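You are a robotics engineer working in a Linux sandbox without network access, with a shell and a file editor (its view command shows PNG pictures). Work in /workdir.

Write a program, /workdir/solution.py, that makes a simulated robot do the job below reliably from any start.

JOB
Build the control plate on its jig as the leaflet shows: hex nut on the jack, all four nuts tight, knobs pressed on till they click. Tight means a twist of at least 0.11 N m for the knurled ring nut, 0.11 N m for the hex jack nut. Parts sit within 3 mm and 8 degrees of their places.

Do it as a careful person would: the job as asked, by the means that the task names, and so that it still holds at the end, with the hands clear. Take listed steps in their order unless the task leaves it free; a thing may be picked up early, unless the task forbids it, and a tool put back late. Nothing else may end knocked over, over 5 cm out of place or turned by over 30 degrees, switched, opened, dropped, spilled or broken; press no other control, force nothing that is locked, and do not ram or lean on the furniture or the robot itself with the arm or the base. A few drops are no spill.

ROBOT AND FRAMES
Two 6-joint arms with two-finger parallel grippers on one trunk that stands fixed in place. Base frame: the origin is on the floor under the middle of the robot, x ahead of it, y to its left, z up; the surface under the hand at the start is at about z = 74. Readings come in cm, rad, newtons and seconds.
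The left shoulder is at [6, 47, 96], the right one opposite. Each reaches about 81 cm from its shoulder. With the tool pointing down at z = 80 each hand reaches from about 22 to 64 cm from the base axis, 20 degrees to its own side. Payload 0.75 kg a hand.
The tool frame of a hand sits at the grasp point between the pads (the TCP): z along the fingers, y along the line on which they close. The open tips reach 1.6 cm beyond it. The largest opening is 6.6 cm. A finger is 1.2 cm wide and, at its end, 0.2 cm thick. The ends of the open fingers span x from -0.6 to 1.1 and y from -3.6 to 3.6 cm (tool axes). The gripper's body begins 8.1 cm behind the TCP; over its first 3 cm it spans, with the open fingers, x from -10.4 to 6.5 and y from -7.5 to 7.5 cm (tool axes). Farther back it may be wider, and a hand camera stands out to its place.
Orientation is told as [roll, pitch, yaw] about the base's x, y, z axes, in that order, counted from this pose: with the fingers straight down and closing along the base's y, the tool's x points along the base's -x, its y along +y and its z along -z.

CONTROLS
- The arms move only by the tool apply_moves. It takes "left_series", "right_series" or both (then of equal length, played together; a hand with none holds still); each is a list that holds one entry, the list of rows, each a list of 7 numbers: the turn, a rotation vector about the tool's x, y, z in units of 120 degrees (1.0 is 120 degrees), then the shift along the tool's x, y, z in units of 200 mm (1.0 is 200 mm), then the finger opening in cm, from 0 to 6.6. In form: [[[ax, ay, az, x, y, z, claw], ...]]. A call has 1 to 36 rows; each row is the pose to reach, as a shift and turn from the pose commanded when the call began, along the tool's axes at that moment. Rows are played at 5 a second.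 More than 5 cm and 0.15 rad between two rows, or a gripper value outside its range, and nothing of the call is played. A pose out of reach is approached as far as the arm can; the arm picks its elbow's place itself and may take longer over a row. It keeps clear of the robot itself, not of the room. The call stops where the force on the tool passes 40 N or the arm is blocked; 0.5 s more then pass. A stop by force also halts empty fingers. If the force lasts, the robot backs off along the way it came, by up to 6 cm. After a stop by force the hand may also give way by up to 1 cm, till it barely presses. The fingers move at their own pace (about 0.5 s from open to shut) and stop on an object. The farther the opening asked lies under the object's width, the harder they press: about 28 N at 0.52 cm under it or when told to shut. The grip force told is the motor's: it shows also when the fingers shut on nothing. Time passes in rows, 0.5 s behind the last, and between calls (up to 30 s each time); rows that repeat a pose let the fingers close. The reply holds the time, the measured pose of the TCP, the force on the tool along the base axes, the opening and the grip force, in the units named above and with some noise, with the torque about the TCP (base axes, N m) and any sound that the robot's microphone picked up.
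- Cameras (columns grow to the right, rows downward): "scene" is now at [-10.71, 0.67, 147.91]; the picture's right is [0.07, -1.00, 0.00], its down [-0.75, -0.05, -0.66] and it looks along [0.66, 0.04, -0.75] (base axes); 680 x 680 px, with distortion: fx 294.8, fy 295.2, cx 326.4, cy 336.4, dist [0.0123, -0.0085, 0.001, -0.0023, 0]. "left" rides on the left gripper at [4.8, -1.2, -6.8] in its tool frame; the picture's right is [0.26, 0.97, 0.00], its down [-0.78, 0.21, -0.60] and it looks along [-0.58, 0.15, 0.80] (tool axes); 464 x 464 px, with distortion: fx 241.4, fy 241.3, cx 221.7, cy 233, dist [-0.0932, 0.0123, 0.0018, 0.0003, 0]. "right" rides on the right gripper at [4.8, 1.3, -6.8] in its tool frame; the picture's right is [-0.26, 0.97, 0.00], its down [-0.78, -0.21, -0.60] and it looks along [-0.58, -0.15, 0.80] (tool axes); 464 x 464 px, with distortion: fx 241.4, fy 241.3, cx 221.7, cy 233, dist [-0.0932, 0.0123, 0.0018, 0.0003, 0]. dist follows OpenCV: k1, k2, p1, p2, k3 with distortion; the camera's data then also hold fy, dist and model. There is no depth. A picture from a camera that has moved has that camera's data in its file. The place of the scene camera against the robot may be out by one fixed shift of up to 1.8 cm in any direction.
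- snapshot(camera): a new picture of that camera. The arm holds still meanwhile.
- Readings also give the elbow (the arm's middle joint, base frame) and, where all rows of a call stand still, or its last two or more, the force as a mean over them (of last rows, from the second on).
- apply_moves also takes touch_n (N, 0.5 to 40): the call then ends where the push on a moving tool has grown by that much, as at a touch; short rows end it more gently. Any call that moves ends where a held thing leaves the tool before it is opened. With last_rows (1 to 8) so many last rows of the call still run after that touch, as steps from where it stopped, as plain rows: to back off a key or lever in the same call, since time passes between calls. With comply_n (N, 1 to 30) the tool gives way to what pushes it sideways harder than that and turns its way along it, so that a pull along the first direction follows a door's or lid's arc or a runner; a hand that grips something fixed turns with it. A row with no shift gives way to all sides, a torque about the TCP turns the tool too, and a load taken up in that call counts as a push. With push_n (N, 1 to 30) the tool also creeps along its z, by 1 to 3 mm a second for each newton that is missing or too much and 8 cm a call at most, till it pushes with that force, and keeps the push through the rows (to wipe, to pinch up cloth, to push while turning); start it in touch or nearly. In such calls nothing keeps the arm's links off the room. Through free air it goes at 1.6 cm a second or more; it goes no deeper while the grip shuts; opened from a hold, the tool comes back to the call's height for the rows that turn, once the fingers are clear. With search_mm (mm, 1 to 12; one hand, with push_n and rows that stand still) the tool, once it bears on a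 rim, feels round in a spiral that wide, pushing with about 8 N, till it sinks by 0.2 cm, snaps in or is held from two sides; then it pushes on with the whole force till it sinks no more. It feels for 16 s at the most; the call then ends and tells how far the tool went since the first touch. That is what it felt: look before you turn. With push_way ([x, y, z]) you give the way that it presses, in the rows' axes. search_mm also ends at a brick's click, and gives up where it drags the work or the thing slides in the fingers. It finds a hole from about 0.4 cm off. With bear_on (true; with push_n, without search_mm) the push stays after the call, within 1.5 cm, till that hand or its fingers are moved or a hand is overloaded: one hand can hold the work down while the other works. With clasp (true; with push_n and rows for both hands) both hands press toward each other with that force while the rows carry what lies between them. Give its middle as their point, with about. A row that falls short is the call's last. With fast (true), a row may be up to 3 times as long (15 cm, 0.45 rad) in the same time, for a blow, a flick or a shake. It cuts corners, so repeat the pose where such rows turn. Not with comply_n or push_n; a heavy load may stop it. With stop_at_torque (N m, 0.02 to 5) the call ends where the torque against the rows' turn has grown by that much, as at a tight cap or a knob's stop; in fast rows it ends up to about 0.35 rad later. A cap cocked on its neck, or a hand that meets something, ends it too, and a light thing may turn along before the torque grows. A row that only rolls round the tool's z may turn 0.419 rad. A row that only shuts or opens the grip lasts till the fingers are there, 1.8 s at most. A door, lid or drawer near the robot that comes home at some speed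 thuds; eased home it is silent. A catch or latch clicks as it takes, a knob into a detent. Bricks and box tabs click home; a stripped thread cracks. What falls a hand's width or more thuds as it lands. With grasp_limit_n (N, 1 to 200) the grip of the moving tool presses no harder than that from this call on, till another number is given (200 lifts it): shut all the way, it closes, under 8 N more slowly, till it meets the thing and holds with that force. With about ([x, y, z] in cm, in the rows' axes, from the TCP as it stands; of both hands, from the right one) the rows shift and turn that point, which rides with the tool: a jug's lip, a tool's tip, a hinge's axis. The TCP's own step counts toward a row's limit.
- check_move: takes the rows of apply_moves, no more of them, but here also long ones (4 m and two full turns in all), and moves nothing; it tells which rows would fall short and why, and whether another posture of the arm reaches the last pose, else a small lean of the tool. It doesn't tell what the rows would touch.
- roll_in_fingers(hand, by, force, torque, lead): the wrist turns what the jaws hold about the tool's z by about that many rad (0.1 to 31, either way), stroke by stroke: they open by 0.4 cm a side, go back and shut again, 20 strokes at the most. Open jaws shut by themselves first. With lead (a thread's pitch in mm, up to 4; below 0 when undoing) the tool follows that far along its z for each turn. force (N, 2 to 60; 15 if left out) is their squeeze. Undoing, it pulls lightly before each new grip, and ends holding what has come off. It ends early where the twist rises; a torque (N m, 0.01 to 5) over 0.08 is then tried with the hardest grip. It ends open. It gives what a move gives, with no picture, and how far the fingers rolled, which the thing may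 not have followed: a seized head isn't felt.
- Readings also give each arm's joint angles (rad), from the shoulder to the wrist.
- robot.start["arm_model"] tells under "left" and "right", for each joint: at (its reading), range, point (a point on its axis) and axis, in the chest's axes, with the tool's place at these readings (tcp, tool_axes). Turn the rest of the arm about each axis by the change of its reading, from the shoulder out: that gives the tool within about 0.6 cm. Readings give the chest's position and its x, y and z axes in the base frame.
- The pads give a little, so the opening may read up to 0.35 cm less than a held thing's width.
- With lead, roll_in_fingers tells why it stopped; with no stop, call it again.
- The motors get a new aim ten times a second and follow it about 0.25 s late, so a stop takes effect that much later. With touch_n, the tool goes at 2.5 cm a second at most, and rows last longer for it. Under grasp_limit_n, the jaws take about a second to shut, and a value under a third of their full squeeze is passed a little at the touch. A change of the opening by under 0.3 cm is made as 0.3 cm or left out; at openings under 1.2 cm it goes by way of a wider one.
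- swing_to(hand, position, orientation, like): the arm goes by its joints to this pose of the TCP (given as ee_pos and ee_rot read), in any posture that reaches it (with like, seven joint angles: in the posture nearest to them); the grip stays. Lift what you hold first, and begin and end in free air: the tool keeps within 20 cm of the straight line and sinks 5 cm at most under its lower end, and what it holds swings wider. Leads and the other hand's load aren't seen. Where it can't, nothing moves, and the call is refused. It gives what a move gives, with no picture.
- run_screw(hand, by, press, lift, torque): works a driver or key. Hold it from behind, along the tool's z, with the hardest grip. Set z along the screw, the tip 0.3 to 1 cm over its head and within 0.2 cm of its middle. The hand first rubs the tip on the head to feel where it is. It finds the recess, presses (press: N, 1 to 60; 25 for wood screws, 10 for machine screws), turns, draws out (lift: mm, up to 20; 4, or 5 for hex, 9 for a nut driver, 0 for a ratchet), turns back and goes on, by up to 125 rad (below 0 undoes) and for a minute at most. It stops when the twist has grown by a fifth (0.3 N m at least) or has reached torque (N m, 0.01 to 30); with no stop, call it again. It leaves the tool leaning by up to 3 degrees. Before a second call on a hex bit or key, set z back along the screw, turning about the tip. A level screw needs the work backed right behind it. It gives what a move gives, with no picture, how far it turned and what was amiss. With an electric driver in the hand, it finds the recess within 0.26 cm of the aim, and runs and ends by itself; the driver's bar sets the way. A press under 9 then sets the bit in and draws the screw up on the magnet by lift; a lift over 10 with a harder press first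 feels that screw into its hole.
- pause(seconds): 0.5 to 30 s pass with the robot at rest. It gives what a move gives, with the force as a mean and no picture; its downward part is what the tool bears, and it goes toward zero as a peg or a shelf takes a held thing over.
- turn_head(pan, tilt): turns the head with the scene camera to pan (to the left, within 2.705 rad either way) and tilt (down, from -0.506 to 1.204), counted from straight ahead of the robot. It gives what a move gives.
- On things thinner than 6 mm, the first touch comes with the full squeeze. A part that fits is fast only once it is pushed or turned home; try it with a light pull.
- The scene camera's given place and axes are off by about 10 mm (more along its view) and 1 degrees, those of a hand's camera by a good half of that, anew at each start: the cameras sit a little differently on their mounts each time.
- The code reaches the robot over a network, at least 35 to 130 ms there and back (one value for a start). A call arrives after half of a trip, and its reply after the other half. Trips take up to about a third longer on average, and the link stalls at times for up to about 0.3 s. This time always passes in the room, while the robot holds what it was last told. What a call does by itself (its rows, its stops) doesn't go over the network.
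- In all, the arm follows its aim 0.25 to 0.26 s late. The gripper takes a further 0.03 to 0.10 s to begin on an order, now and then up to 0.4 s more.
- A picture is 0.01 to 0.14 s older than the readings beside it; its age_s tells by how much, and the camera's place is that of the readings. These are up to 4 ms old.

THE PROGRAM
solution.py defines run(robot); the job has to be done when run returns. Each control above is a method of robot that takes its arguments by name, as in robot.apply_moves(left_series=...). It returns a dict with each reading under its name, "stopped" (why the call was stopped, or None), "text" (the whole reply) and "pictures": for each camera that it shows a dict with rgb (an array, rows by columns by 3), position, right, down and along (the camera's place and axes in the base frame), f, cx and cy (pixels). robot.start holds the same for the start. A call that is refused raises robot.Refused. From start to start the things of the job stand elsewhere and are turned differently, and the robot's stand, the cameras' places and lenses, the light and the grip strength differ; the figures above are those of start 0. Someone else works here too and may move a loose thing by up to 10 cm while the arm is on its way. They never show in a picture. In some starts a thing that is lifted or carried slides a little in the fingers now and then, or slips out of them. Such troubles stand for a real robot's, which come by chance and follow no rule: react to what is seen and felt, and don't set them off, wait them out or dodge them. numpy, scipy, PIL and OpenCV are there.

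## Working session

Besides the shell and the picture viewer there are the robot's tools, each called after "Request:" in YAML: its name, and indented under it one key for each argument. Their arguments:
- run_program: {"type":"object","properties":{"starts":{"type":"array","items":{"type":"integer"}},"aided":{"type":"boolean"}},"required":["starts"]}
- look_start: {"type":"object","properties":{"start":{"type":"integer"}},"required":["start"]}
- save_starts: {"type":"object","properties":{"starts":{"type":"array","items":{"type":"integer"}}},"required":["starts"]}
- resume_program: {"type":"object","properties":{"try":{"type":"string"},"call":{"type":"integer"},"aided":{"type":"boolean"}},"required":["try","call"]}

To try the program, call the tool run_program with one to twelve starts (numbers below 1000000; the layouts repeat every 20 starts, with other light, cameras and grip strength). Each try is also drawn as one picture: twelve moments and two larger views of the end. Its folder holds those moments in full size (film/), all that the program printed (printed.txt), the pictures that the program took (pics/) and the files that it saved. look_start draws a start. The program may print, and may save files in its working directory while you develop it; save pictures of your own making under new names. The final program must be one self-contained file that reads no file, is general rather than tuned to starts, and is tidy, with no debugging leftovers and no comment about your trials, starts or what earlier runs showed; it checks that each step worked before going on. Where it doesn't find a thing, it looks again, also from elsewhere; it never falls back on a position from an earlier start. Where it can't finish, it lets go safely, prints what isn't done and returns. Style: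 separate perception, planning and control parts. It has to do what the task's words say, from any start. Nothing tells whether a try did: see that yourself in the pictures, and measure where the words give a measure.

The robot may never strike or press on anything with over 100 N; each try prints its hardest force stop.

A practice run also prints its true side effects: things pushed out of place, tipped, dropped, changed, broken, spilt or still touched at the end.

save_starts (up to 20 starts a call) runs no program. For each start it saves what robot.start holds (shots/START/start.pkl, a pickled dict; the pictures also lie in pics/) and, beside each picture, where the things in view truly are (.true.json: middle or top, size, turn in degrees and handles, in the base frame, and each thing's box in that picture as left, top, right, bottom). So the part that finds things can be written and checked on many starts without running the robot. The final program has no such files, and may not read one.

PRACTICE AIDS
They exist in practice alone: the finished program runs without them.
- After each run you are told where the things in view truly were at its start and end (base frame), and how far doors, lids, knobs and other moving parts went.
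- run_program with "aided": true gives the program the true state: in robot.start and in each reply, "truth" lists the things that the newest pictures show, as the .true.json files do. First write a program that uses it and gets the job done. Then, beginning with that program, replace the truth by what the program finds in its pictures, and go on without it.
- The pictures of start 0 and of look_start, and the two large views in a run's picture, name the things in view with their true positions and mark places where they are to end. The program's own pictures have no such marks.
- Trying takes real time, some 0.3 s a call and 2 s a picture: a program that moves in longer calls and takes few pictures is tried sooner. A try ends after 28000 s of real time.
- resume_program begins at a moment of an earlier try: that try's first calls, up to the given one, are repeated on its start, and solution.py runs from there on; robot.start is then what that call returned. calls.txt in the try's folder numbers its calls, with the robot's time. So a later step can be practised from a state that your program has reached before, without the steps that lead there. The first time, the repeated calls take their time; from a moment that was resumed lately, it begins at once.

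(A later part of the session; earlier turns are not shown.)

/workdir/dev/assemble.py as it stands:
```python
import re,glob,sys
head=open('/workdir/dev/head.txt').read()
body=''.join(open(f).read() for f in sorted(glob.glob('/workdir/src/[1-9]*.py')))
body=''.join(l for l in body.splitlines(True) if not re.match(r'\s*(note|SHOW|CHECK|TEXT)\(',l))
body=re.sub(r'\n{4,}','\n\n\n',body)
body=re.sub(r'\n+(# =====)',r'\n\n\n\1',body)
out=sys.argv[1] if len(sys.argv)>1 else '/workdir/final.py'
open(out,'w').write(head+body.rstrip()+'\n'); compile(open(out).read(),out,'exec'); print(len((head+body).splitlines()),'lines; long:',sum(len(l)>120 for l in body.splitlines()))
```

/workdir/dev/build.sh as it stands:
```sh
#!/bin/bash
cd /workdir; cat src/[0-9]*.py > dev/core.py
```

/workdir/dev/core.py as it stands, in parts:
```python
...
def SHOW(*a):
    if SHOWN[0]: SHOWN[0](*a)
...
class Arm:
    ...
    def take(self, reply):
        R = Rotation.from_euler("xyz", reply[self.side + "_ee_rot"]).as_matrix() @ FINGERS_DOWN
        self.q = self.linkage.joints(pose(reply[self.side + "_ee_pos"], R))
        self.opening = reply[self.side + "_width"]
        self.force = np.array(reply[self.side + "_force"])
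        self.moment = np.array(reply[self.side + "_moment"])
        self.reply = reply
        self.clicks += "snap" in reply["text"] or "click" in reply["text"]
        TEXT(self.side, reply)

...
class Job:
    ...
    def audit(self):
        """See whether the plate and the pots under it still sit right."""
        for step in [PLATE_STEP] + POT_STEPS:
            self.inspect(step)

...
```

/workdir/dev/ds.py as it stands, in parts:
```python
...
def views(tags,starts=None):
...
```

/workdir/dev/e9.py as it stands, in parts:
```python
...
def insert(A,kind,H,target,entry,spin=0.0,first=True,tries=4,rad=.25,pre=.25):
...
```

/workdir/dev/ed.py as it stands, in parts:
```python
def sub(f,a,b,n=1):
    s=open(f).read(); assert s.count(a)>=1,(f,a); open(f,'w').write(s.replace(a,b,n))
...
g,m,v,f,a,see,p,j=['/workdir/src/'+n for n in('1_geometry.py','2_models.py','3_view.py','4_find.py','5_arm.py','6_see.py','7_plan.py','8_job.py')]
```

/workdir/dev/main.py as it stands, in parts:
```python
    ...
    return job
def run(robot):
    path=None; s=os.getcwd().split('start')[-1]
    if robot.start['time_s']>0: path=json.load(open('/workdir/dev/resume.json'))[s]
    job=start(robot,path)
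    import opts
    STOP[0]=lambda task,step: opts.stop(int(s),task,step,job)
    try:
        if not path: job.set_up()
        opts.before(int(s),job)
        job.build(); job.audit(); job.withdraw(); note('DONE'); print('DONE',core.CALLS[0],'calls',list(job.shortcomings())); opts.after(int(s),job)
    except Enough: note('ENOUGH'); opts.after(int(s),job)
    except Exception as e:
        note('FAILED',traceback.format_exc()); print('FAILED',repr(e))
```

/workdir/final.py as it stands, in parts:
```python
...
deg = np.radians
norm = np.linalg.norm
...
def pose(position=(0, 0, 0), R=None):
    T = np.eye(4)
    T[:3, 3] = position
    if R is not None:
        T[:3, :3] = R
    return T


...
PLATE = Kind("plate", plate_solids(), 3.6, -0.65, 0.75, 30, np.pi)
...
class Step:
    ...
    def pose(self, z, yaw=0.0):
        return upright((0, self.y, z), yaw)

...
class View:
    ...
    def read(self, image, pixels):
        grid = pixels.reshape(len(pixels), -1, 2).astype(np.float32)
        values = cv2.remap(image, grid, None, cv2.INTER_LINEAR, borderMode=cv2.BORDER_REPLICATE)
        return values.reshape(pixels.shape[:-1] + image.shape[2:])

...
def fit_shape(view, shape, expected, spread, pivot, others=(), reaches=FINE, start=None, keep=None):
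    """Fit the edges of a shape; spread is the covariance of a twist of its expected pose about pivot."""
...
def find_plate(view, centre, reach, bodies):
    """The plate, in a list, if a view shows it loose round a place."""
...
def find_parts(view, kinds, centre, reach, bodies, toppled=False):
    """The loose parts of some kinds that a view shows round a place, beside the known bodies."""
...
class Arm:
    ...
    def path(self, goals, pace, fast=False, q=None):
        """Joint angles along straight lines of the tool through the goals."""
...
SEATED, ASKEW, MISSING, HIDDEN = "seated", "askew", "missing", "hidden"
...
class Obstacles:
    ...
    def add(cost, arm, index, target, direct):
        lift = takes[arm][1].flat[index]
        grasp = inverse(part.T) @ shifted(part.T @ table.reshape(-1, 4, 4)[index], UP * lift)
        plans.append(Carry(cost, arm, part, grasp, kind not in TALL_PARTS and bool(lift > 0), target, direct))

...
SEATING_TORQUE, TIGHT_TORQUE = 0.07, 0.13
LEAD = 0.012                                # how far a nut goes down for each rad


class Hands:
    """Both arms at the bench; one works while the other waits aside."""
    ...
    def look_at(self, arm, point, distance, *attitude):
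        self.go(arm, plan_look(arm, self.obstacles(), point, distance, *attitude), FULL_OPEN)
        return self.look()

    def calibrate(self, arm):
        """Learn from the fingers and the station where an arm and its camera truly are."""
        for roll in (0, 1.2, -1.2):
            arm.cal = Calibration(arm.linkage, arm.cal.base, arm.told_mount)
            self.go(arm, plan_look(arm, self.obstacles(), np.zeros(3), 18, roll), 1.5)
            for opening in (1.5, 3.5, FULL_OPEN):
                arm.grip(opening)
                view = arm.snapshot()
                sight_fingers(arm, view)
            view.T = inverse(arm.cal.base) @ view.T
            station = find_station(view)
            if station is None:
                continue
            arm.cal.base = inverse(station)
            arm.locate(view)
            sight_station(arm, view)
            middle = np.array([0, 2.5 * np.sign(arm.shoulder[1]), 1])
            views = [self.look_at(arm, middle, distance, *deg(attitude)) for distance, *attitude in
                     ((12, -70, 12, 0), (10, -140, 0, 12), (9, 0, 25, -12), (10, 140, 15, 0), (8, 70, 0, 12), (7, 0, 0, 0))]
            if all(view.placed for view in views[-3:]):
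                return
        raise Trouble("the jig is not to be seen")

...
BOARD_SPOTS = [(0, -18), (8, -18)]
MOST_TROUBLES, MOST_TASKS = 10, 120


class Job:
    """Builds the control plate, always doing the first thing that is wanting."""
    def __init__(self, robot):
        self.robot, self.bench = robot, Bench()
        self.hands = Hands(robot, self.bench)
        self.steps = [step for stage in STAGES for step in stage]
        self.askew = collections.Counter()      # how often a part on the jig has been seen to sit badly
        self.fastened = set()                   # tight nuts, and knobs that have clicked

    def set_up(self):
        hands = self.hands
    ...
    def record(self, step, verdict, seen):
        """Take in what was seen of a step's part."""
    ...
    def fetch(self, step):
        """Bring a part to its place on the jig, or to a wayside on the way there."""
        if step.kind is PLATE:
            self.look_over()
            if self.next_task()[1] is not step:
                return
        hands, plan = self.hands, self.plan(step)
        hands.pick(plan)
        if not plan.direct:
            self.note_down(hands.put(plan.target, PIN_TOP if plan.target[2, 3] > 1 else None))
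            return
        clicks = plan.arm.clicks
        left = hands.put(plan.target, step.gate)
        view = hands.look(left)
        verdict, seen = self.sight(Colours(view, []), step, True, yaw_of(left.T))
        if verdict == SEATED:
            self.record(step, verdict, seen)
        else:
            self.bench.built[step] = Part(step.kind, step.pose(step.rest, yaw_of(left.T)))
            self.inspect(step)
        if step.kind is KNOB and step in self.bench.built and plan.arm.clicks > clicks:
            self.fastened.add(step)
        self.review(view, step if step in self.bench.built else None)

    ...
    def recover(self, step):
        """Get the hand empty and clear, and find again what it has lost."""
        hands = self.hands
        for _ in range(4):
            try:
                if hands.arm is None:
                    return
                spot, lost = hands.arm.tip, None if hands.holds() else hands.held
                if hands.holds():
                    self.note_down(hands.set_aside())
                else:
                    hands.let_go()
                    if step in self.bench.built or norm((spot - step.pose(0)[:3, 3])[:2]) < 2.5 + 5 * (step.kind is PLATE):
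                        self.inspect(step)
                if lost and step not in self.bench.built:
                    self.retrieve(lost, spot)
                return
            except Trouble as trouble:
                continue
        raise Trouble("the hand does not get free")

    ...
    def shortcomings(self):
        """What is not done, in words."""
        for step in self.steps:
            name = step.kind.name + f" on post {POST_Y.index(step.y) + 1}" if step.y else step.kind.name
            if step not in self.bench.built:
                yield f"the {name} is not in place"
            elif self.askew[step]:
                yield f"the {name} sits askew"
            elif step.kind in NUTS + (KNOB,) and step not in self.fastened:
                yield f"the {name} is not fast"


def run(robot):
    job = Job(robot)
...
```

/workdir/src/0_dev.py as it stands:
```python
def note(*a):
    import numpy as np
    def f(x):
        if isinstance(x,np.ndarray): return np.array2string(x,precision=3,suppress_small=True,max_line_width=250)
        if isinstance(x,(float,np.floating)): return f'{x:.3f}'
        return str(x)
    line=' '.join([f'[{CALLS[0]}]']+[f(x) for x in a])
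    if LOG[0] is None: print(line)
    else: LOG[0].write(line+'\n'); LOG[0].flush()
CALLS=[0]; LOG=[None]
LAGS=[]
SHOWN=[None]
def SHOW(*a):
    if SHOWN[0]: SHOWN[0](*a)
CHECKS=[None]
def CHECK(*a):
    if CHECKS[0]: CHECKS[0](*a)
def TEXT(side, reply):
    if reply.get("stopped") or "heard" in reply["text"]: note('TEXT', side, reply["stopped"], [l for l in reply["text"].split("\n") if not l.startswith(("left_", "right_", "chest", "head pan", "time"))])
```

```bash
cd /workdir && cat src/4_find.py
```

```text
# ============================================================ perception: finding the station and the parts

def colour_cues(rgb):
    """Logarithms of brightness, redness and blueness."""
    r, g, b = np.moveaxis(np.log(rgb + 6), -1, 0)
    return np.stack([(r + g + b) / 3, r - g, b - g], -1)


def best_oblong(values, cell, half_size, yaws):
    """Where on a grid an oblong holds the highest values against its rim: contrast, index and turn."""
    span = np.arange(-int(16 / cell), int(16 / cell) + 1) * cell
    grid, found = np.stack(np.broadcast_arrays(span[:, None], span, 0), -1), []
    for yaw in yaws:
        outside = (abs(grid @ turn(UP * yaw))[..., :2] - half_size).max(-1)
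        inside, rim = outside < 0, (outside > 0.8) & (outside < 3)
        scores = cv2.filter2D(values, -1, (inside / inside.sum() - 2 * rim / rim.sum()).astype(np.float32))
        found.append((scores.max(), np.unravel_index(scores.argmax(), scores.shape), yaw))
    return max(found)


def find_station(view):
    """Rough pose of the work frame from a picture whose camera is given in the base frame, or None."""
    x, y = np.arange(15, 85, 0.25), np.arange(-55, 55, 0.25)
    points = np.stack(np.broadcast_arrays(x[:, None], y, BENCH_HEIGHT + 1.2), -1)
    pixels = view.pixels(points)
    light, red, blue = np.moveaxis(colour_cues(view.read(view.soft, pixels)), -1, 0)
    inside = ((pixels > 0) & (pixels < view.size)).all(-1)
    bench = inside & (red - blue > 0.3) & (light > np.percentile(light, 50))
    if bench.sum() < 2000:
        return None
    darker, redder = np.median(light[bench]) - light, red - np.median(red[bench])
    walnut = (np.clip(redder / 0.15, 0, 1) * np.clip(darker / 0.3, 0, 1) * inside).astype(np.float32)
    contrast, index, yaw = best_oblong(walnut, 0.25, (3.5, 11.5), deg(np.arange(-40, 41, 4)))
    if contrast < 0.35:
        return None
    found = upright(points[index] - UP * 1.2, yaw)
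    return fit_shape([view], STATION, found, loose(0.7, 0.01, 0.001, 0.05), found[:3, 3], reaches=(3, 3) + FINE).T


# The colour cues of each material against the bench: lit, shaded and, if it shines, glinting.
TONES = {"wood": ((0, 0, 0), (-0.4, 0.01, -0.02)),
         "walnut": ((-0.55, 0.22, 0.12), (-1.2, 0.26, 0.05)),
         "steel": ((0.15, -0.17, 0.31), (-0.25, -0.09, 0.17)),
         "cream": ((0.33, -0.14, 0.22), (-0.25, -0.04, 0.07)),
         "black": ((-0.9, -0.07, 0.16), (-1.3, 0.07, -0.05), (-0.55, -0.16, 0.3)),
         "orange": ((-0.37, 0.27, -0.05), (-0.9, 0.3, -0.15)),
         "brass": ((-0.18, 0.01, -0.25), (-0.5, 0.1, -0.45), (0.15, -0.07, -0.18), (0.35, -0.17, 0.03))}
TONE_NAMES = list(TONES)
CUE_SCALE = np.float32([0.3, 0.06, 0.08])


def paint(view, shape, T):
    """The corner pixel of a patch round a shape, and the index of the tone at each of its pixels, else -1."""
    pixels = view.pixels(carry(T, shape.corners))
    corner = np.clip(pixels.min(0) - 1, -40, view.size).astype(int)
    size = np.clip(pixels.max(0) + 2, corner + 1, view.size + 40).astype(int) - corner
    patch = np.full(size[::-1], -1, np.int8)
    eye = carry(inverse(T), view.eye)
    for solid in sorted(shape.solids, key=lambda s: -norm(s.middle - eye)):
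        mask = fill(patch.shape, view.pixels(carry(T, solid.corners)) - corner)
        if len(shape.solids) == 1 and solid.rims:
            rims = [fill(patch.shape, view.pixels(carry(T, rim)) - corner) for rim, _ in solid.rims]
            mask &= np.sum(rims, axis=0) < 2
        patch[mask] = TONE_NAMES.index(solid.tone)
    return corner, patch


class Colours:
    """How badly each tone fits each pixel of a view, and how odd the pixel is where only known things stand."""

    def __init__(self, view, bodies):
        self.view, cues = view, colour_cues(view.soft)
        self.size = cues.shape[:2]
        self.clear = ~self.covered(view.screens, 9)
        bench = self.clear & (cues[..., 1] - cues[..., 2] > 0.3) & (cues[..., 0] > np.percentile(cues[..., 0], 45))
        middle = np.median(cues[bench], axis=0) if bench.any() else cues.mean((0, 1))
        local = middle.astype(np.float32)
        for reach in ((0.7, 0.16, 0.1), (0.5, 0.06, 0.06)):
            weight = (self.clear & (abs(cues - local) < reach).all(-1)).astype(np.float32)[..., None]
            small = cv2.resize(np.dstack([cues * weight, weight]), None, fx=0.125, fy=0.125, interpolation=cv2.INTER_AREA)
            small = cv2.GaussianBlur(small, (0, 0), 2.5)
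            local = cv2.resize(np.float32((small[..., :3] + 0.01 * middle) / (small[..., 3:] + 0.01)), self.size[::-1])
        cues = (cues - local) / CUE_SCALE
        self.misfit = np.array([np.log1p(np.min([((cues - np.float32(t) / CUE_SCALE) ** 2).sum(-1) for t in tones], 0))
                                for tones in TONES.values()])
        self.clear[[0, -1]] = self.clear[:, [0, -1]] = False
        self.misfit *= self.clear
        self.odd = self.misfit[0].copy()
        self.expect([*bodies, (SCREW_HEADS, np.eye(4))])

    def covered(self, bodies, width, tone=None):
        mask = np.zeros(self.size, np.uint8)
        for shape, T in bodies:
            for solid in shape.solids:
                corners = carry(T, solid.corners)
                if tone in (None, solid.tone):
                    along = np.vstack([corners, carry(T, solid.points[::4])])
                    along = along[(along - self.view.eye) @ self.view.T[:3, 2] > 1]
                    if len(along) > 2:
                        mask |= fill(self.size, self.view.pixels(along))
        return cv2.dilate(mask, np.ones((width, width), np.uint8)) > 0

    def expect(self, bodies):
        """Count the colours of these bodies as nothing odd."""
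        for tone in {solid.tone for shape, _ in bodies for solid in shape.solids} - {"wood"}:
            mask = self.covered(bodies, 5, tone)
            self.odd[mask] = np.minimum(self.odd[mask], np.maximum(self.misfit[TONE_NAMES.index(tone)][mask] - 0.7, 0))

    def spots(self, centre, reach, z):
        """Pixels of odd blobs of a small part's size round a place, the oddest first."""
        span = np.arange(-reach - 2, reach + 2, 0.2)
        points = np.stack(np.broadcast_arrays(centre[0] + span[:, None], centre[1] + span, z), -1)
        pixels = self.view.pixels(points)
        odd = self.view.read(np.minimum(self.odd, 3), pixels)
        blob = cv2.GaussianBlur(odd, (0, 0), 2.5) - cv2.GaussianBlur(odd, (0, 0), 7)
        peaks = (blob == cv2.dilate(blob, np.ones((9, 9), np.uint8))) & (blob > 0.3)
        peaks &= ((pixels > 8) & (pixels < self.view.size - 8)).all(-1) & (norm(points - self.view.eye, axis=-1) < 46)
        peaks &= (norm(points[..., :2] - centre[:2], axis=-1) < reach) & on_bench(points)
        peaks &= cv2.GaussianBlur(odd, (0, 0), 10) < 1.35
        return pixels[peaks][np.argsort(-blob[peaks])][:24]

    def match(self, shape, T, radius):
        """The pose at the same height that explains most oddness: oddness explained, share explained, pose."""
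        corner, patch = paint(self.view, shape, T)
        pivot = carry(T, shape.middle)
        scale = self.view.focal[0] / norm(pivot - self.view.eye)
        rim = int(0.35 * scale + 1.5)
        patch = np.pad(patch, rim, constant_values=-1)
        near = cv2.dilate((patch >= 0).astype(np.uint8), np.ones((2 * rim + 1,) * 2, np.uint8)) > 0
        stride = max(1, int(0.17 * scale + 0.5))
        rows, columns = np.array(np.nonzero(near[::stride, ::stride])) * stride
        tones, rows, columns = patch[rows, columns], rows + corner[1] - rim, columns + corner[0] - rim
        if (tones >= 0).sum() < 6:
            return 0.0, 0.0, T
        grid = np.arange(-int(radius * scale / stride), int(radius * scale / stride) + 1) * stride
        shifts = np.stack(np.meshgrid(grid, grid), -1).reshape(-1, 2)
        index = np.clip(rows + shifts[:, 1:], 0, self.size[0] - 1) * self.size[1] \
            + np.clip(columns + shifts[:, :1], 0, self.size[1] - 1)
        inside = index[:, tones >= 0]
        gain = (self.odd.take(inside) - self.misfit.take(inside + tones[tones >= 0].astype(int) * self.odd.size)).sum(1)
        best = gain.argmax()
        odd = self.odd.take(index[best]).sum() + 0.2 * len(tones)
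        moved = self.view.ground((self.view.pixels(pivot) + shifts[best])[None], pivot[2])[0]
        return gain[best] * (stride / scale) ** 2, gain[best] / odd, shifted(T, moved - pivot)

    def vouch(self, part, others):
        """Where a part would change the colour: the share of that area that has its colour, and the area."""
        corner, patch = paint(self.view, *part.body)
        scale = self.view.focal[0] / norm(part.middle - self.view.eye)
        stride = max(1, int(np.sqrt((patch >= 0).sum() / 500)))
        pixels = np.argwhere(patch[::stride, ::stride] >= 0)[:, ::-1] * stride + corner
        pixels = pixels[((pixels >= 0) & (pixels < self.view.size)).all(1)]
        pixels = pixels[self.clear[pixels[:, 1], pixels[:, 0]]]
        if not len(pixels):
            return 0.0, 0.0
        ends = self.view.eye + 80 * self.view.rays(pixels)
        with_it, without = (first_tones(self.view.eye, ends, bodies) for bodies in (others + [part.body], others))
        columns, rows = pixels.T
        votes = (self.misfit[with_it, rows, columns] < self.misfit[without, rows, columns])[with_it != without]
        return votes.sum() / max(1, len(votes)), len(votes) * (stride / scale) ** 2


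def first_tones(eye, ends, bodies):
    """The index of the tone that is met first on each way from the eye to an end."""
    nearest, tones = np.full(len(ends), np.inf), np.zeros(len(ends), int)
    for shape, T in bodies:
        back = inverse(T)
        for solid, entry in zip(shape.solids, shape.entries(carry(back, eye), carry(back, ends))):
            tones[entry < nearest] = TONE_NAMES.index(solid.tone)
            nearest = np.minimum(nearest, entry)
    return tones


def on_bench(points):
    return (points[..., 0] > BENCH[0]) & (points[..., 0] < BENCH[1])


class Supports:
    """The level tops on which a loose part may rest."""

    def __init__(self, bodies):
        self.relief = Relief(bodies)
        heights, counts = np.unique(self.relief.grid.round(2), return_counts=True)
        self.levels = [float(z) for z in heights[counts * Relief.CELL ** 2 > 12]]

    def bears(self, point, z):
        return (abs(self.relief.at(point + level(circle(0.7, sides=8), 0)) - z) < 0.03).sum() >= 3

    def admits(self, shape, T):
        """Whether a shape has room in this pose."""
        points = carry(T, shape.middle + (np.vstack([shape.corners, shape.middle]) - shape.middle) * [0.65, 0.65, 1])
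        return (points[:, 2] > self.relief.at(points) - 0.3).all()


def best_rests(colours, supports, pixel, kind):
    """The matches of the ways in which a part of a kind may rest at a pixel."""
    view, shape, matches = colours.view, kind.shape, []
    for z in supports.levels:
        point = view.ground(pixel[None], z + shape.middle[2])[0]
        if not supports.bears(point, z):
            continue
        tries = [colours.match(shape, upright(point, yaw) @ pose(-shape.middle), 1.1)
                 for yaw in np.arange(0, kind.period or 0.1, deg(45))]
        tries.sort(key=lambda match: -match[0])
        for best in tries[:2]:
            if kind.period and best[1] > 0 and best[0] > 0.7 * tries[0][0]:
                pivot = carry(best[2], shape.middle)
                best = max([best] + [colours.match(shape, twist(np.r_[0, 0, 0, UP * yaw], pivot) @ best[2], 0.35)
                                     for yaw in deg([-15, 15])], key=lambda match: match[0])
            if supports.admits(shape, best[2]):
                matches.append(best)
        if kind is JACK:
            matches.append(colours.match(shape, tries[0][2] @ upright((0, 0, 0), np.pi / 2), 0.35))
    if kind in RINGS:
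        point = view.ground(pixel[None], PEG_TOP)[0]
        peg = min(PEGS, key=lambda p: norm(p - point))
        if norm(peg - point) < 2.5:
            for rest, period in ((np.eye(4), kind.period), (LEANING, 2 * np.pi)):
                poses = [upright(peg, yaw) @ rest for yaw in np.arange(0, period or 0.1, deg(15))]
                poses = [T for T in poses if norm(view.ground(pixel[None], T[2, 3])[0] - T[:3, 3]) < 1.2]
                matches += sorted((colours.match(shape, T, 0.2) for T in poses), key=lambda match: -match[0])[:1]
    return matches


def refit(view, part, spread, others=(), reaches=WIDE, swing=0.0, shift=0):
    """A part fitted to the edges in a view, sought up to shift pixels away and turned by up to swing."""
    shape = part.kind.shape
    start = swing_onto(view, shape, part.T, shift, others=others) if shift else None
    fit = fit_shape([view], shape, part.T, spread, part.middle, others, reaches, start)
    index = view.visible(shape, fit.T, others) if swing and part.kind.period else ()
    if len(index) > 6:
        def crispness(T):
            _, pixels, normals, weight = view.trace(shape, T, index)
            return view.crispness(pixels, normals) @ weight

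        yaw = max(np.arange(-swing, swing + 0.01, 0.03), key=lambda yaw: crispness(fit.T @ upright((0, 0, 0), yaw)))
        if abs(yaw) > 0.025:
            start = fit.T @ upright((0, 0, 0), yaw)
            turned = part.T @ upright((0, 0, 0), yaw_of(inverse(part.T) @ start))
            fit = max(fit, fit_shape([view], shape, turned, spread, part.middle, others, start=start), key=lambda f: f.score)
    return Part(part.kind, fit.T, fit.score, norm(fit.T[:3, 3] - view.eye))


def settled(relief, T):
    """The pose in which the plate rests on a relief when it is lowered from a pose."""
    points = carry(T, PLATE_FACE)[:, :2]
    planes = ConvexHull(np.vstack([level(points, relief.at(points)), level(points, -1)])).equations
    planes = planes[planes[:, 2] > 0.3]
    heights = -(planes[:, :2] @ T[:2, 3] + planes[:, 3]) / planes[:, 2]
    return pose([*T[:2, 3], heights.min()], turn(np.cross(UP, planes[heights.argmin(), :3])) @ turn(UP * yaw_of(T)))


def find_plate(view, centre, reach, bodies):
    """The plate, in a list, if a view shows it loose round a place."""
    colours, parts = Colours(view, bodies), []
    reliefs = Relief(), Relief(FIXTURES), Relief(bodies)        # it may have pushed loose things aside
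    steel = np.clip(colours.odd - colours.misfit[TONE_NAMES.index("steel")], 0, 1)
    span = np.arange(-reach - 10, reach + 10, 0.3)
    for z in (0.4, 1.9, 4):
        points = np.stack(np.broadcast_arrays(centre[0] + span[:, None], centre[1] + span, z), -1)
        values = view.read(steel, view.pixels(points)) * on_bench(points + 2 * X_AXIS)
        contrast, index, yaw = best_oblong(values, 0.3, (1.7, 9.0), deg(np.arange(-90, 90, 4)))
        for relief in reliefs * int(contrast > 0.25):
            part = Part(PLATE, upright(points[index], yaw))
            for _ in range(2):
                rest = settled(relief, part.T)
                rest[:3, 3] = view.ground(view.pixels(part.T[:3, 3])[None], rest[2, 3])[0]
                part = refit(view, Part(PLATE, rest), loose(0.4, 0.15, 0.06, 0.04), bodies, (6, 5) + WIDE, shift=10)
            parts.append(part)
    note('plate', [(p.T[:3, 3].round(1).tolist(), round(np.degrees(tilt_of(p.T))), round(float(p.score), 2)) for p in sorted(parts, key=lambda p: -p.score)[:4]])
    parts = [part for part in parts if part.score > 0.66 and on_bench(part.middle)]
    return sorted(parts, key=lambda part: -part.score)[:1]


def find_parts(view, kinds, centre, reach, bodies):
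    """The loose parts of some kinds that a view shows round a place, beside the known bodies."""
    colours, supports, parts = Colours(view, bodies), Supports(bodies), []
    for pixel in colours.spots(centre, reach, 1.0):
        x, y = np.rint(pixel).astype(int)
        half = int(view.focal[0] / norm(view.ground(pixel[None], 1.0) - view.eye)) + 1
        if colours.odd[max(y - half, 0):y + half, max(x - half, 0):x + half].mean() < 0.35:
            continue
        matches = [(gain, Part(kind, T)) for kind in kinds
                   for gain, share, T in best_rests(colours, supports, pixel, kind) if share > 0.1]
        matches.sort(key=lambda match: -match[0])
        fits = []
        for gain, part in matches[:4]:
            if gain >= 0.6 * matches[0][0]:
                tilt = 0.002 if tilt_of(part.T) < 0.01 else 0.08
                others = bodies + [other.body for other in parts]
                part = refit(view, part, loose(0.25, 0.01 + tilt, tilt, 0.2), others, (3, 2) + FINE, 0.42)
                gain, share, _ = colours.match(*part.body, 0)
                if gain > 0 and (part.T[2, 3] > 0.8 or supports.admits(*part.body)):
                    fits.append((gain * part.score ** 2, share, part))
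        if fits:
            _, share, part = max(fits, key=lambda fit: fit[0])
            in_view = view.sees(carry(part.T, part.kind.shape.corners[::2]), margin=0.1).mean()
            least = 0.47 if part.kind is not KNOB else KNOB.outline if share > 0.37 else 0.53
            if part.score > least and (share + part.score) * in_view > 0.6:
                parts.append(part)
                colours.expect([part.body])
    return parts


def odd_places(views, kind, centre, reach, bodies):
    """Points round a place where several views show a kind's colours that no known body explains, the best first."""
    span, heights = np.arange(-reach, reach + 0.01, 0.3), np.array([0.2, 0.55, 0.9, 1.3])
    grid = np.stack(np.broadcast_arrays(centre[0] + span[:, None], centre[1] + span, 0), -1).reshape(-1, 3)
    grid = grid[on_bench(grid)]
    points = (grid[:, None] + UP * (Relief(bodies).at(grid)[:, None] + heights)[..., None]).reshape(-1, 3)
    tone, values = TONE_NAMES.index(kind.shape.solids[0].tone), []
    for view in views:
        colours, blur = Colours(view, bodies), 0.35 * view.focal[0] / norm(centre - view.eye)
        evidence = cv2.GaussianBlur(np.clip(colours.odd - colours.misfit[tone], 0, 1), (0, 0), blur)
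        values.append(view.read(evidence, view.pixels(points).reshape(len(grid), -1, 2)).ravel())
    likely = np.sort(values, axis=0)[-2] > 0.1
    points, values = points[likely], np.array(values)[:, likely]
    seen = np.array([view.sees(points, bodies, 0.3) for view in views])
    scores = np.exp((np.log(values + 0.02) * seen).sum(0) / np.maximum(seen.sum(0), 1)) * (seen.sum(0) > 1)
    places = []
    while len(places) < 3 and scores.max(initial=0) > 0.15:
        places.append(points[scores.argmax()])
        note('odd', kind.name, places[-1], scores.max())
        scores[norm(points - places[-1], axis=1) < 2] = 0
    return places


@functools.cache
def attitudes(kind):
    """All the ways round in which a kind of part looks different, coarsely."""
    return [turn(UP * heading) @ turn(Y_AXIS * tilt) @ turn(UP * spin)
            for tilt in deg(np.arange(0, 91 if kind in RINGS else 181, 22.5))
            for heading in np.linspace(0, 2 * np.pi, 1 + int(14 * np.sin(tilt)), endpoint=False)
            for spin in np.arange(0, kind.period or 0.1, deg(30 if kind is HEX_NUT else 45))]


def find_fallen(views, kind, point, bodies):
    """The part that several views show at a point, whichever way up it lies, or None."""
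    shape, core, palettes = kind.shape, kind.core, [Colours(view, bodies) for view in views]

    def placed(R):
        matches = [colours.match(shape, pose(point - R @ core, R), 0.8) for colours in palettes]
        sights = [unit(carry(T, core) - view.eye) for view, (_, _, T) in zip(views, matches)]
        across = [np.eye(3) - np.outer(sight, sight) for sight in sights]
        middle = np.linalg.solve(sum(across) + 0.05 * np.eye(3),
                                 sum(A @ view.eye for A, view in zip(across, views)) + 0.05 * point)
        return sum(gain for gain, _, _ in matches), Part(kind, pose(middle - R @ core, R))

    def fitted(part, doubt, reaches):
        fit = fit_shape(views, shape, part.T, loose(doubt, doubt, 0.15, 0.15), carry(part.T, core), bodies, reaches)
        points = carry(fit.T, shape.points[::2])
        heights = np.min([points[:, 2]] + [other.distance(carry(inverse(T), points)) for other, T in bodies], axis=0)
        part = Part(kind, fit.T, fit.score * (heights > -0.15).mean())
        shares, areas = np.array([colours.vouch(part, bodies) for colours in palettes]).T
        return part.score + shares @ areas / max(areas.sum(), 1.0), part

    def best(count, rated):
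        return [part for _, part in sorted(rated, key=lambda pair: -pair[0])[:count]]

    parts = best(40, map(placed, attitudes(kind)))
    parts = best(8, (fitted(part, 0.3, (8, 6, 5, 4, 3, 2)) for part in parts))
    rating, part = max((fitted(part, 0.15, WIDE) for part in parts), key=lambda pair: pair[0])
    note('fallen', kind.name, rating - part.score, part.score, part.middle, np.degrees(tilt_of(part.T)))
    for view in views: SHOW(view, [part], f'fallen{views.index(view)}')
    if rating - part.score < 0.6 or part.score < kind.outline + 0.05:
        return None
    if kind in RINGS and part.T[2, 2] < 0:
        part.T = part.T @ twist(np.r_[0, 0, 0, X_AXIS * np.pi], core)
    part.fallen = True
    return part
```

```bash
cd /workdir && ls runs/045_start199 | grep -v "^o[0-9]\|^v[0-9]\|^ck" ; head -c 1500 runs/045_start199/calls.txt; ls runs/045_start199/pics | head; ls runs/045_start199/pics | wc -l; cat dev/ed.py; df -h /workdir | tail -1
```

```text
calls.txt
film
film.png
log.txt
pics
printed.txt
solution.py
trace.pkl
1 1.9 s swing_to
2 3.6 s swing_to
3 8.4 s apply_moves
4 9.2 s apply_moves
5 9.3 s snapshot
6 11.5 s apply_moves
7 11.5 s snapshot
8 13.0 s apply_moves
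9 13.1 s snapshot
10 18.4 s apply_moves
11 18.5 s snapshot
12 21.0 s apply_moves
13 21.1 s snapshot
14 25.2 s apply_moves
15 25.3 s snapshot
16 28.6 s apply_moves
17 28.7 s snapshot
18 31.2 s apply_moves
19 31.2 s snapshot
20 33.7 s apply_moves
21 33.8 s snapshot
22 36.3 s apply_moves
23 36.4 s snapshot
24 40.4 s apply_moves
25 40.5 s snapshot
26 45.3 s apply_moves
27 45.4 s snapshot
28 49.7 s apply_moves
29 49.8 s snapshot
30 53.6 s apply_moves
31 53.7 s snapshot
32 58.7 s apply_moves
33 59.5 s swing_to
34 63.5 s apply_moves
35 64.3 s apply_moves
36 64.4 s snapshot
37 66.6 s apply_moves
38 66.6 s snapshot
39 68.1 s apply_moves
40 68.1 s snapshot
41 73.3 s apply_moves
42 73.3 s snapshot
43 75.9 s apply_moves
44 76.0 s snapshot
45 79.5 s apply_moves
46 79.6 s snapshot
47 83.1 s apply_moves
48 83.2 s snapshot
49 85.9 s apply_moves
50 85.9 s snapshot
51 88.4 s apply_moves
52 88.5 s snapshot
53 91.4 s apply_moves
54 91.5 s snapshot
55 95.9 s apply_moves
56 96.0 s snapshot
57 100.0 s apply_moves
58 100.0 s snapshot
59 103.0 s apply_moves
60 103.1 s snapshot
61 107.8 s apply_moves
62 108.6 s swing_to
63 112.4 s apply_moves
64 112.5 s snapshot
65 115.2 s apply_moves
66 115.3 s snapshot
67 116.7 s apply_moves
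68 118.0 s apply_moves
69 119.2 s apply_moves
70 120.2 s apply_moves
71 120.3 s snapshot
72 122.4 s apply_moves
73 125.4 s apply000_left.json
000_left.png
000_right.json
000_right.png
000_scene.json
000_scene.png
006_left.json
006_left.png
008_left.json
008_left.png
366
def sub(f,a,b,n=1):
    s=open(f).read(); assert s.count(a)>=1,(f,a); open(f,'w').write(s.replace(a,b,n))
def between(f,a,b,new):
    s=open(f).read(); i=s.index(a); j=s.index(b,i) if b else len(s); open(f,'w').write(s[:i]+new+s[j:])
g,m,v,f,a,see,p,j=['/workdir/src/'+n for n in('1_geometry.py','2_models.py','3_view.py','4_find.py','5_arm.py','6_see.py','7_plan.py','8_job.py')]
/dev/vda        252G  9.7G   72G  12% /
```

```bash
cd /workdir && python3 - <<'E'
import sys; sys.path.insert(0,'dev')
from ed import *
sub(j,'''        self.fastened = set()                   # tight nuts, and knobs that have clicked
''','''        self.fastened = set()                   # tight nuts, and knobs that have clicked
        self.hidden = set()                     # what the last close look has failed to show
''')
sub(j,'''        self.record(step, verdict, seen)
        if verdict == MISSING and was_built:
''','''        self.record(step, verdict, seen)
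        if verdict == HIDDEN:
            self.hidden.add(step)
        if verdict == MISSING and was_built:
''')
sub(j,'''        """See whether the plate and the pots under it still sit right."""
''','''        """See whether the plate and the pots under it still sit right."""
        self.hidden.clear()
''')
sub(j,'''                yield f"the {name} is not fast"
''','''                yield f"the {name} is not fast"
            elif step in self.hidden:
                yield f"the {name} could not be seen to sit right"
''')
sub(f,"    for view in views: SHOW(view, [part], f'fallen{views.index(view)}')\n","    SHOW(views[0], [part], 'fallen0'); SHOW(views[1], [part], 'fallen1'); SHOW(views[2], [part], 'fallen2')\n")
E
python3 dev/assemble.py; awk 'length>120{print FILENAME": "FNR": "length": "$0}' final.py
cat > dev/lint.py <<'E'
import ast,sys,collections,builtins
src=open(sys.argv[1]).read(); tree=ast.parse(src)
loads=collections.Counter(n.id for n in ast.walk(tree) if isinstance(n,ast.Name) and isinstance(n.ctx,ast.Load))
attrs=collections.Counter(n.attr for n in ast.walk(tree) if isinstance(n,ast.Attribute) and isinstance(n.ctx,ast.Load))
top=set()
for n in tree.body:
    names=[]
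    if isinstance(n,(ast.FunctionDef,ast.ClassDef)): names=[n.name]
    elif isinstance(n,ast.Assign): names=[x.id for t in n.targets for x in ast.walk(t) if isinstance(x,ast.Name)]
    elif isinstance(n,(ast.Import,ast.ImportFrom)): names=[(a.asname or a.name).split('.')[0] for a in n.names]
    for x in names:
        top.add(x)
        if not loads[x] and x!='run': print('unused top',x)
for c in [n for n in tree.body if isinstance(n,ast.ClassDef)]:
    for m in c.body:
        if isinstance(m,ast.FunctionDef) and not m.name.startswith('__') and not attrs[m.name]: print('unused method',c.name,m.name)
for n in ast.walk(tree):
    if isinstance(n,ast.Attribute) and isinstance(n.ctx,ast.Store) and not attrs[n.attr]: print('unused attr',n.attr,n.lineno)
def fn(f):
    st={n.id for n in ast.walk(f) if isinstance(n,ast.Name) and isinstance(n.ctx,ast.Store)}|{a.arg for n in ast.walk(f) if isinstance(n,ast.arguments) for a in n.args+n.kwonlyargs+[x for x in (n.vararg,n.kwarg) if x]}|{n.name for n in ast.walk(f) if isinstance(n,(ast.FunctionDef,ast.ExceptHandler)) and n is not f and n.name}
    ld={n.id for n in ast.walk(f) if isinstance(n,ast.Name) and isinstance(n.ctx,ast.Load)}
    for x in st-ld-{'_','self'}: print('unused local',f.name,x)
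    for x in ld-st-top-set(dir(builtins)): print('undefined',f.name,x)
for n in tree.body:
    if isinstance(n,ast.FunctionDef): fn(n)
    if isinstance(n,ast.ClassDef):
        for m in n.body:
            if isinstance(m,ast.FunctionDef): fn(m)
E
python3 dev/lint.py final.py; grep -n "self.reply\|\.moment\|\.force\b" final.py
```

```text
2512 lines; long: 7
final.py: 644: 122:             small = cv2.resize(np.dstack([cues * weight, weight]), None, fx=0.125, fy=0.125, interpolation=cv2.INTER_AREA)
final.py: 804: 125:             fit = max(fit, fit_shape([view], shape, turned, spread, part.middle, others, start=start), key=lambda f: f.score)
final.py: 1471: 123:         found = find_plate(view, centre, reach, known) if PLATE in kinds else find_parts(view, kinds, centre, reach, known)
final.py: 1587: 121:     good = (slack > (-0.03 if extra else 0.005)) & (lean < deg(58 if extra else 52)) & (tilt < (0.32 if extra else 0.24))
final.py: 1910: 124:                      ((12, -70, 12, 0), (10, -140, 0, 12), (9, 0, 25, -12), (10, 140, 15, 0), (8, 70, 0, 12), (7, 0, 0, 0))]
final.py: 2427: 122:                 return (self.tamp, step) if top is step and self.askew[step] < 3 and not twisted else (self.take_off, top)
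final.py: 2444: 123:                     if step in self.bench.built or norm((spot - step.pose(0)[:3, 3])[:2]) < 2.5 + 5 * (step.kind is PLATE):
unused attr force 1079
unused attr moment 1080
unused attr reply 1081
1079:        self.force = np.array(reply[self.side + "_force"])
1080:        self.moment = np.array(reply[self.side + "_moment"])
1081:        self.reply = reply
```

```bash
cd /workdir && python3 - <<'E'
import sys; sys.path.insert(0,'dev')
from ed import *
sub(a,'''        self.force = np.array(reply[self.side + "_force"])
        self.moment = np.array(reply[self.side + "_moment"])
        self.reply = reply
''','')
sub(a,"TEXT(self.side, reply)","TEXT(self, reply)")
sub('/workdir/src/0_dev.py',"def TEXT(side, reply):\n","def TEXT(arm, reply):\n    side=arm.side; arm.force=np.array(reply[side+'_force']); arm.moment=np.array(reply[side+'_moment']); arm.reply=reply\n")
sub(f,'''            small = cv2.resize(np.dstack([cues * weight, weight]), None, fx=0.125, fy=0.125, interpolation=cv2.INTER_AREA)
            small = cv2.GaussianBlur(small, (0, 0), 2.5)
''','''            sums = np.dstack([cues * weight, weight])
            small = cv2.GaussianBlur(cv2.resize(sums, None, None, 0.125, 0.125, cv2.INTER_AREA), (0, 0), 2.5)
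''')
sub(f,'''            fit = max(fit, fit_shape([view], shape, turned, spread, part.middle, others, start=start), key=lambda f: f.score)
''','''            rival = fit_shape([view], shape, turned, spread, part.middle, others, start=start)
            fit = rival if rival.score > fit.score else fit
''')
sub(see,'''        found = find_plate(view, centre, reach, known) if PLATE in kinds else find_parts(view, kinds, centre, reach, known)
''','''        if PLATE in kinds:
            found = find_plate(view, centre, reach, known)
        else:
            found = find_parts(view, kinds, centre, reach, known)
''')
sub(p,'''    good = (slack > (-0.03 if extra else 0.005)) & (lean < deg(58 if extra else 52)) & (tilt < (0.32 if extra else 0.24))
''','''    least_slack, most_lean, most_tilt = (-0.03, deg(58), 0.32) if extra else (0.005, deg(52), 0.24)
    good = (slack > least_slack) & (lean < most_lean) & (tilt < most_tilt)
''')
sub(j,'''            views = [self.look_at(arm, middle, distance, *deg(attitude)) for distance, *attitude in
                     ((12, -70, 12, 0), (10, -140, 0, 12), (9, 0, 25, -12), (10, 140, 15, 0), (8, 70, 0, 12), (7, 0, 0, 0))]
''','''            views = [self.look_at(arm, middle, distance, *deg(attitude)) for distance, *attitude in CALIBRATION_LOOKS]
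''')
sub(j,'''LEAD = 0.012                                # how far a nut goes down for each rad
''','''LEAD = 0.012                                # how far a nut goes down for each rad
# Distance, and roll, lean and tilt in degrees.
CALIBRATION_LOOKS = ((12, -70, 12, 0), (10, -140, 0, 12), (9, 0, 25, -12), (10, 140, 15, 0), (8, 70, 0, 12), (7, 0, 0, 0))
''')
sub(j,'''CALIBRATION_LOOKS = ((12, -70, 12, 0), (10, -140, 0, 12), (9, 0, 25, -12), (10, 140, 15, 0), (8, 70, 0, 12), (7, 0, 0, 0))
''','''CALIBRATION_LOOKS = ((12, -70, 12, 0), (10, -140, 0, 12), (9, 0, 25, -12),
                     (10, 140, 15, 0), (8, 70, 0, 12), (7, 0, 0, 0))
''')
sub(j,'''                return (self.tamp, step) if top is step and self.askew[step] < 3 and not twisted else (self.take_off, top)
''','''                may_settle = top is step and self.askew[step] < 3 and not twisted
                return (self.tamp, step) if may_settle else (self.take_off, top)
''')
sub(j,'''                    if step in self.bench.built or norm((spot - step.pose(0)[:3, 3])[:2]) < 2.5 + 5 * (step.kind is PLATE):
''','''                    over_its_place = norm(spot[:2] - (0, step.y)) < (7.5 if step.kind is PLATE else 2.5)
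                    if over_its_place or step in self.bench.built:
''')
E
grep -n "def load" -A14 dev/harness.py; bash dev/build.sh; python3 dev/assemble.py; awk 'length>120{print FILENAME": "FNR": "length": "$0}' final.py; python3 dev/lint.py final.py
python3 - <<'E'
import cv2,numpy as np
a=np.random.rand(464,464,4).astype(np.float32)
print(np.array_equal(cv2.resize(a,None,fx=0.125,fy=0.125,interpolation=cv2.INTER_AREA),cv2.resize(a,None,None,0.125,0.125,cv2.INTER_AREA)))
E
grep -n "setNumThreads\|OMP_NUM\|OPENBLAS" -r dev/*.py | head; nproc; free -g
```

```text
24:def load(path):
25-    n,state=pickle.load(open(path,'rb')); core.CALLS[0]=n
26-    for a in getattr(getattr(state,'hands',None),'arms',[]):
27-        a.linkage.__dict__.pop('reach',None); a.__dict__.setdefault('preload',0.0); a.lag=np.clip(a.lag,LAG-LAG_RANGE,LAG+LAG_RANGE)
28-    return state
29-def truth_parts(truth,origin):
30-    out=[]
31-    if isinstance(truth,dict): truth=truth['things']
32-    for t in truth:
33-        c=np.array(t['centre'])-origin; yaw=deg(t['yaw']+90)
34-        k={'control pot':POT,'jack socket':JACK,'bare control plate':PLATE,'brass washer':WASHER,'knurled ring nut':RING_NUT,'hex jack nut':HEX_NUT,'cream dome knob':KNOB}.get(t['name'])
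35-        if k is None: continue
36-        c[2]-=k.height/2
37-        if k is POT: c[:2]+=0.65*np.array([np.cos(yaw),np.sin(yaw)])
38-        if k in (POT,JACK,KNOB) and c[2]<0.3: c[2]=0
2518 lines; long: 0
True
dev/main.py:3:cv2.setNumThreads(1)
dev/t32.py:4:cv2.setNumThreads(1)
2
               total        used        free      shared  buff/cache   available
Mem:               3           0           3           0           0           3
Swap:              0           0           0
```

```bash
cd /workdir && python3 - <<'E'
import sys; sys.path.insert(0,'dev')
from ed import *
sub(j,'''MOST_TROUBLES, MOST_TASKS = 10, 120
''','''MOST_TROUBLES, MOST_TASKS = 10, 120
MISHAPS = (Trouble, ValueError)             # the latter from a fit that comes to nothing
''')
s=open(j).read(); print(s.count('except Trouble as trouble'))
open(j,'w').write(s.replace('except Trouble as trouble','except MISHAPS as trouble'))
sub(j,'''def run(robot):
    job = Job(robot)
''','''def run(robot):
    cv2.setNumThreads(1)
    job = Job(robot)
''')
sub('/workdir/dev/harness.py',"    return state\n","    if hasattr(state,'fastened'): state.__dict__.setdefault('hidden',set())\n    return state\n")
E
cat > dev/opts.py <<'E'
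from harness import *
import main
def stop(s,task,step,job): return time.time()-main.T0>100*60
def before(s,job): pass
def after(s,job): pass
E
bash dev/build.sh; python3 dev/assemble.py; python3 dev/lint.py final.py; cp solution.py dev/stub.py; cp final.py solution.py; cp -r src old/src051; tail -22 solution.py
```

```text
4
2520 lines; long: 0
            if step not in self.bench.built:
                yield f"the {name} is not in place"
            elif self.askew[step]:
                yield f"the {name} sits askew"
            elif step.kind in NUTS + (KNOB,) and step not in self.fastened:
                yield f"the {name} is not fast"
            elif step in self.hidden:
                yield f"the {name} could not be seen to sit right"


def run(robot):
    cv2.setNumThreads(1)
    job = Job(robot)
    try:
        job.set_up()
        job.build()
        job.audit()
    except MISHAPS as trouble:
        print(f"Stopped: {trouble}.")
    finally:
        job.withdraw()
    print("\n".join(f"Not done: {text}." for text in job.shortcomings()) or "The control plate is built.")
```

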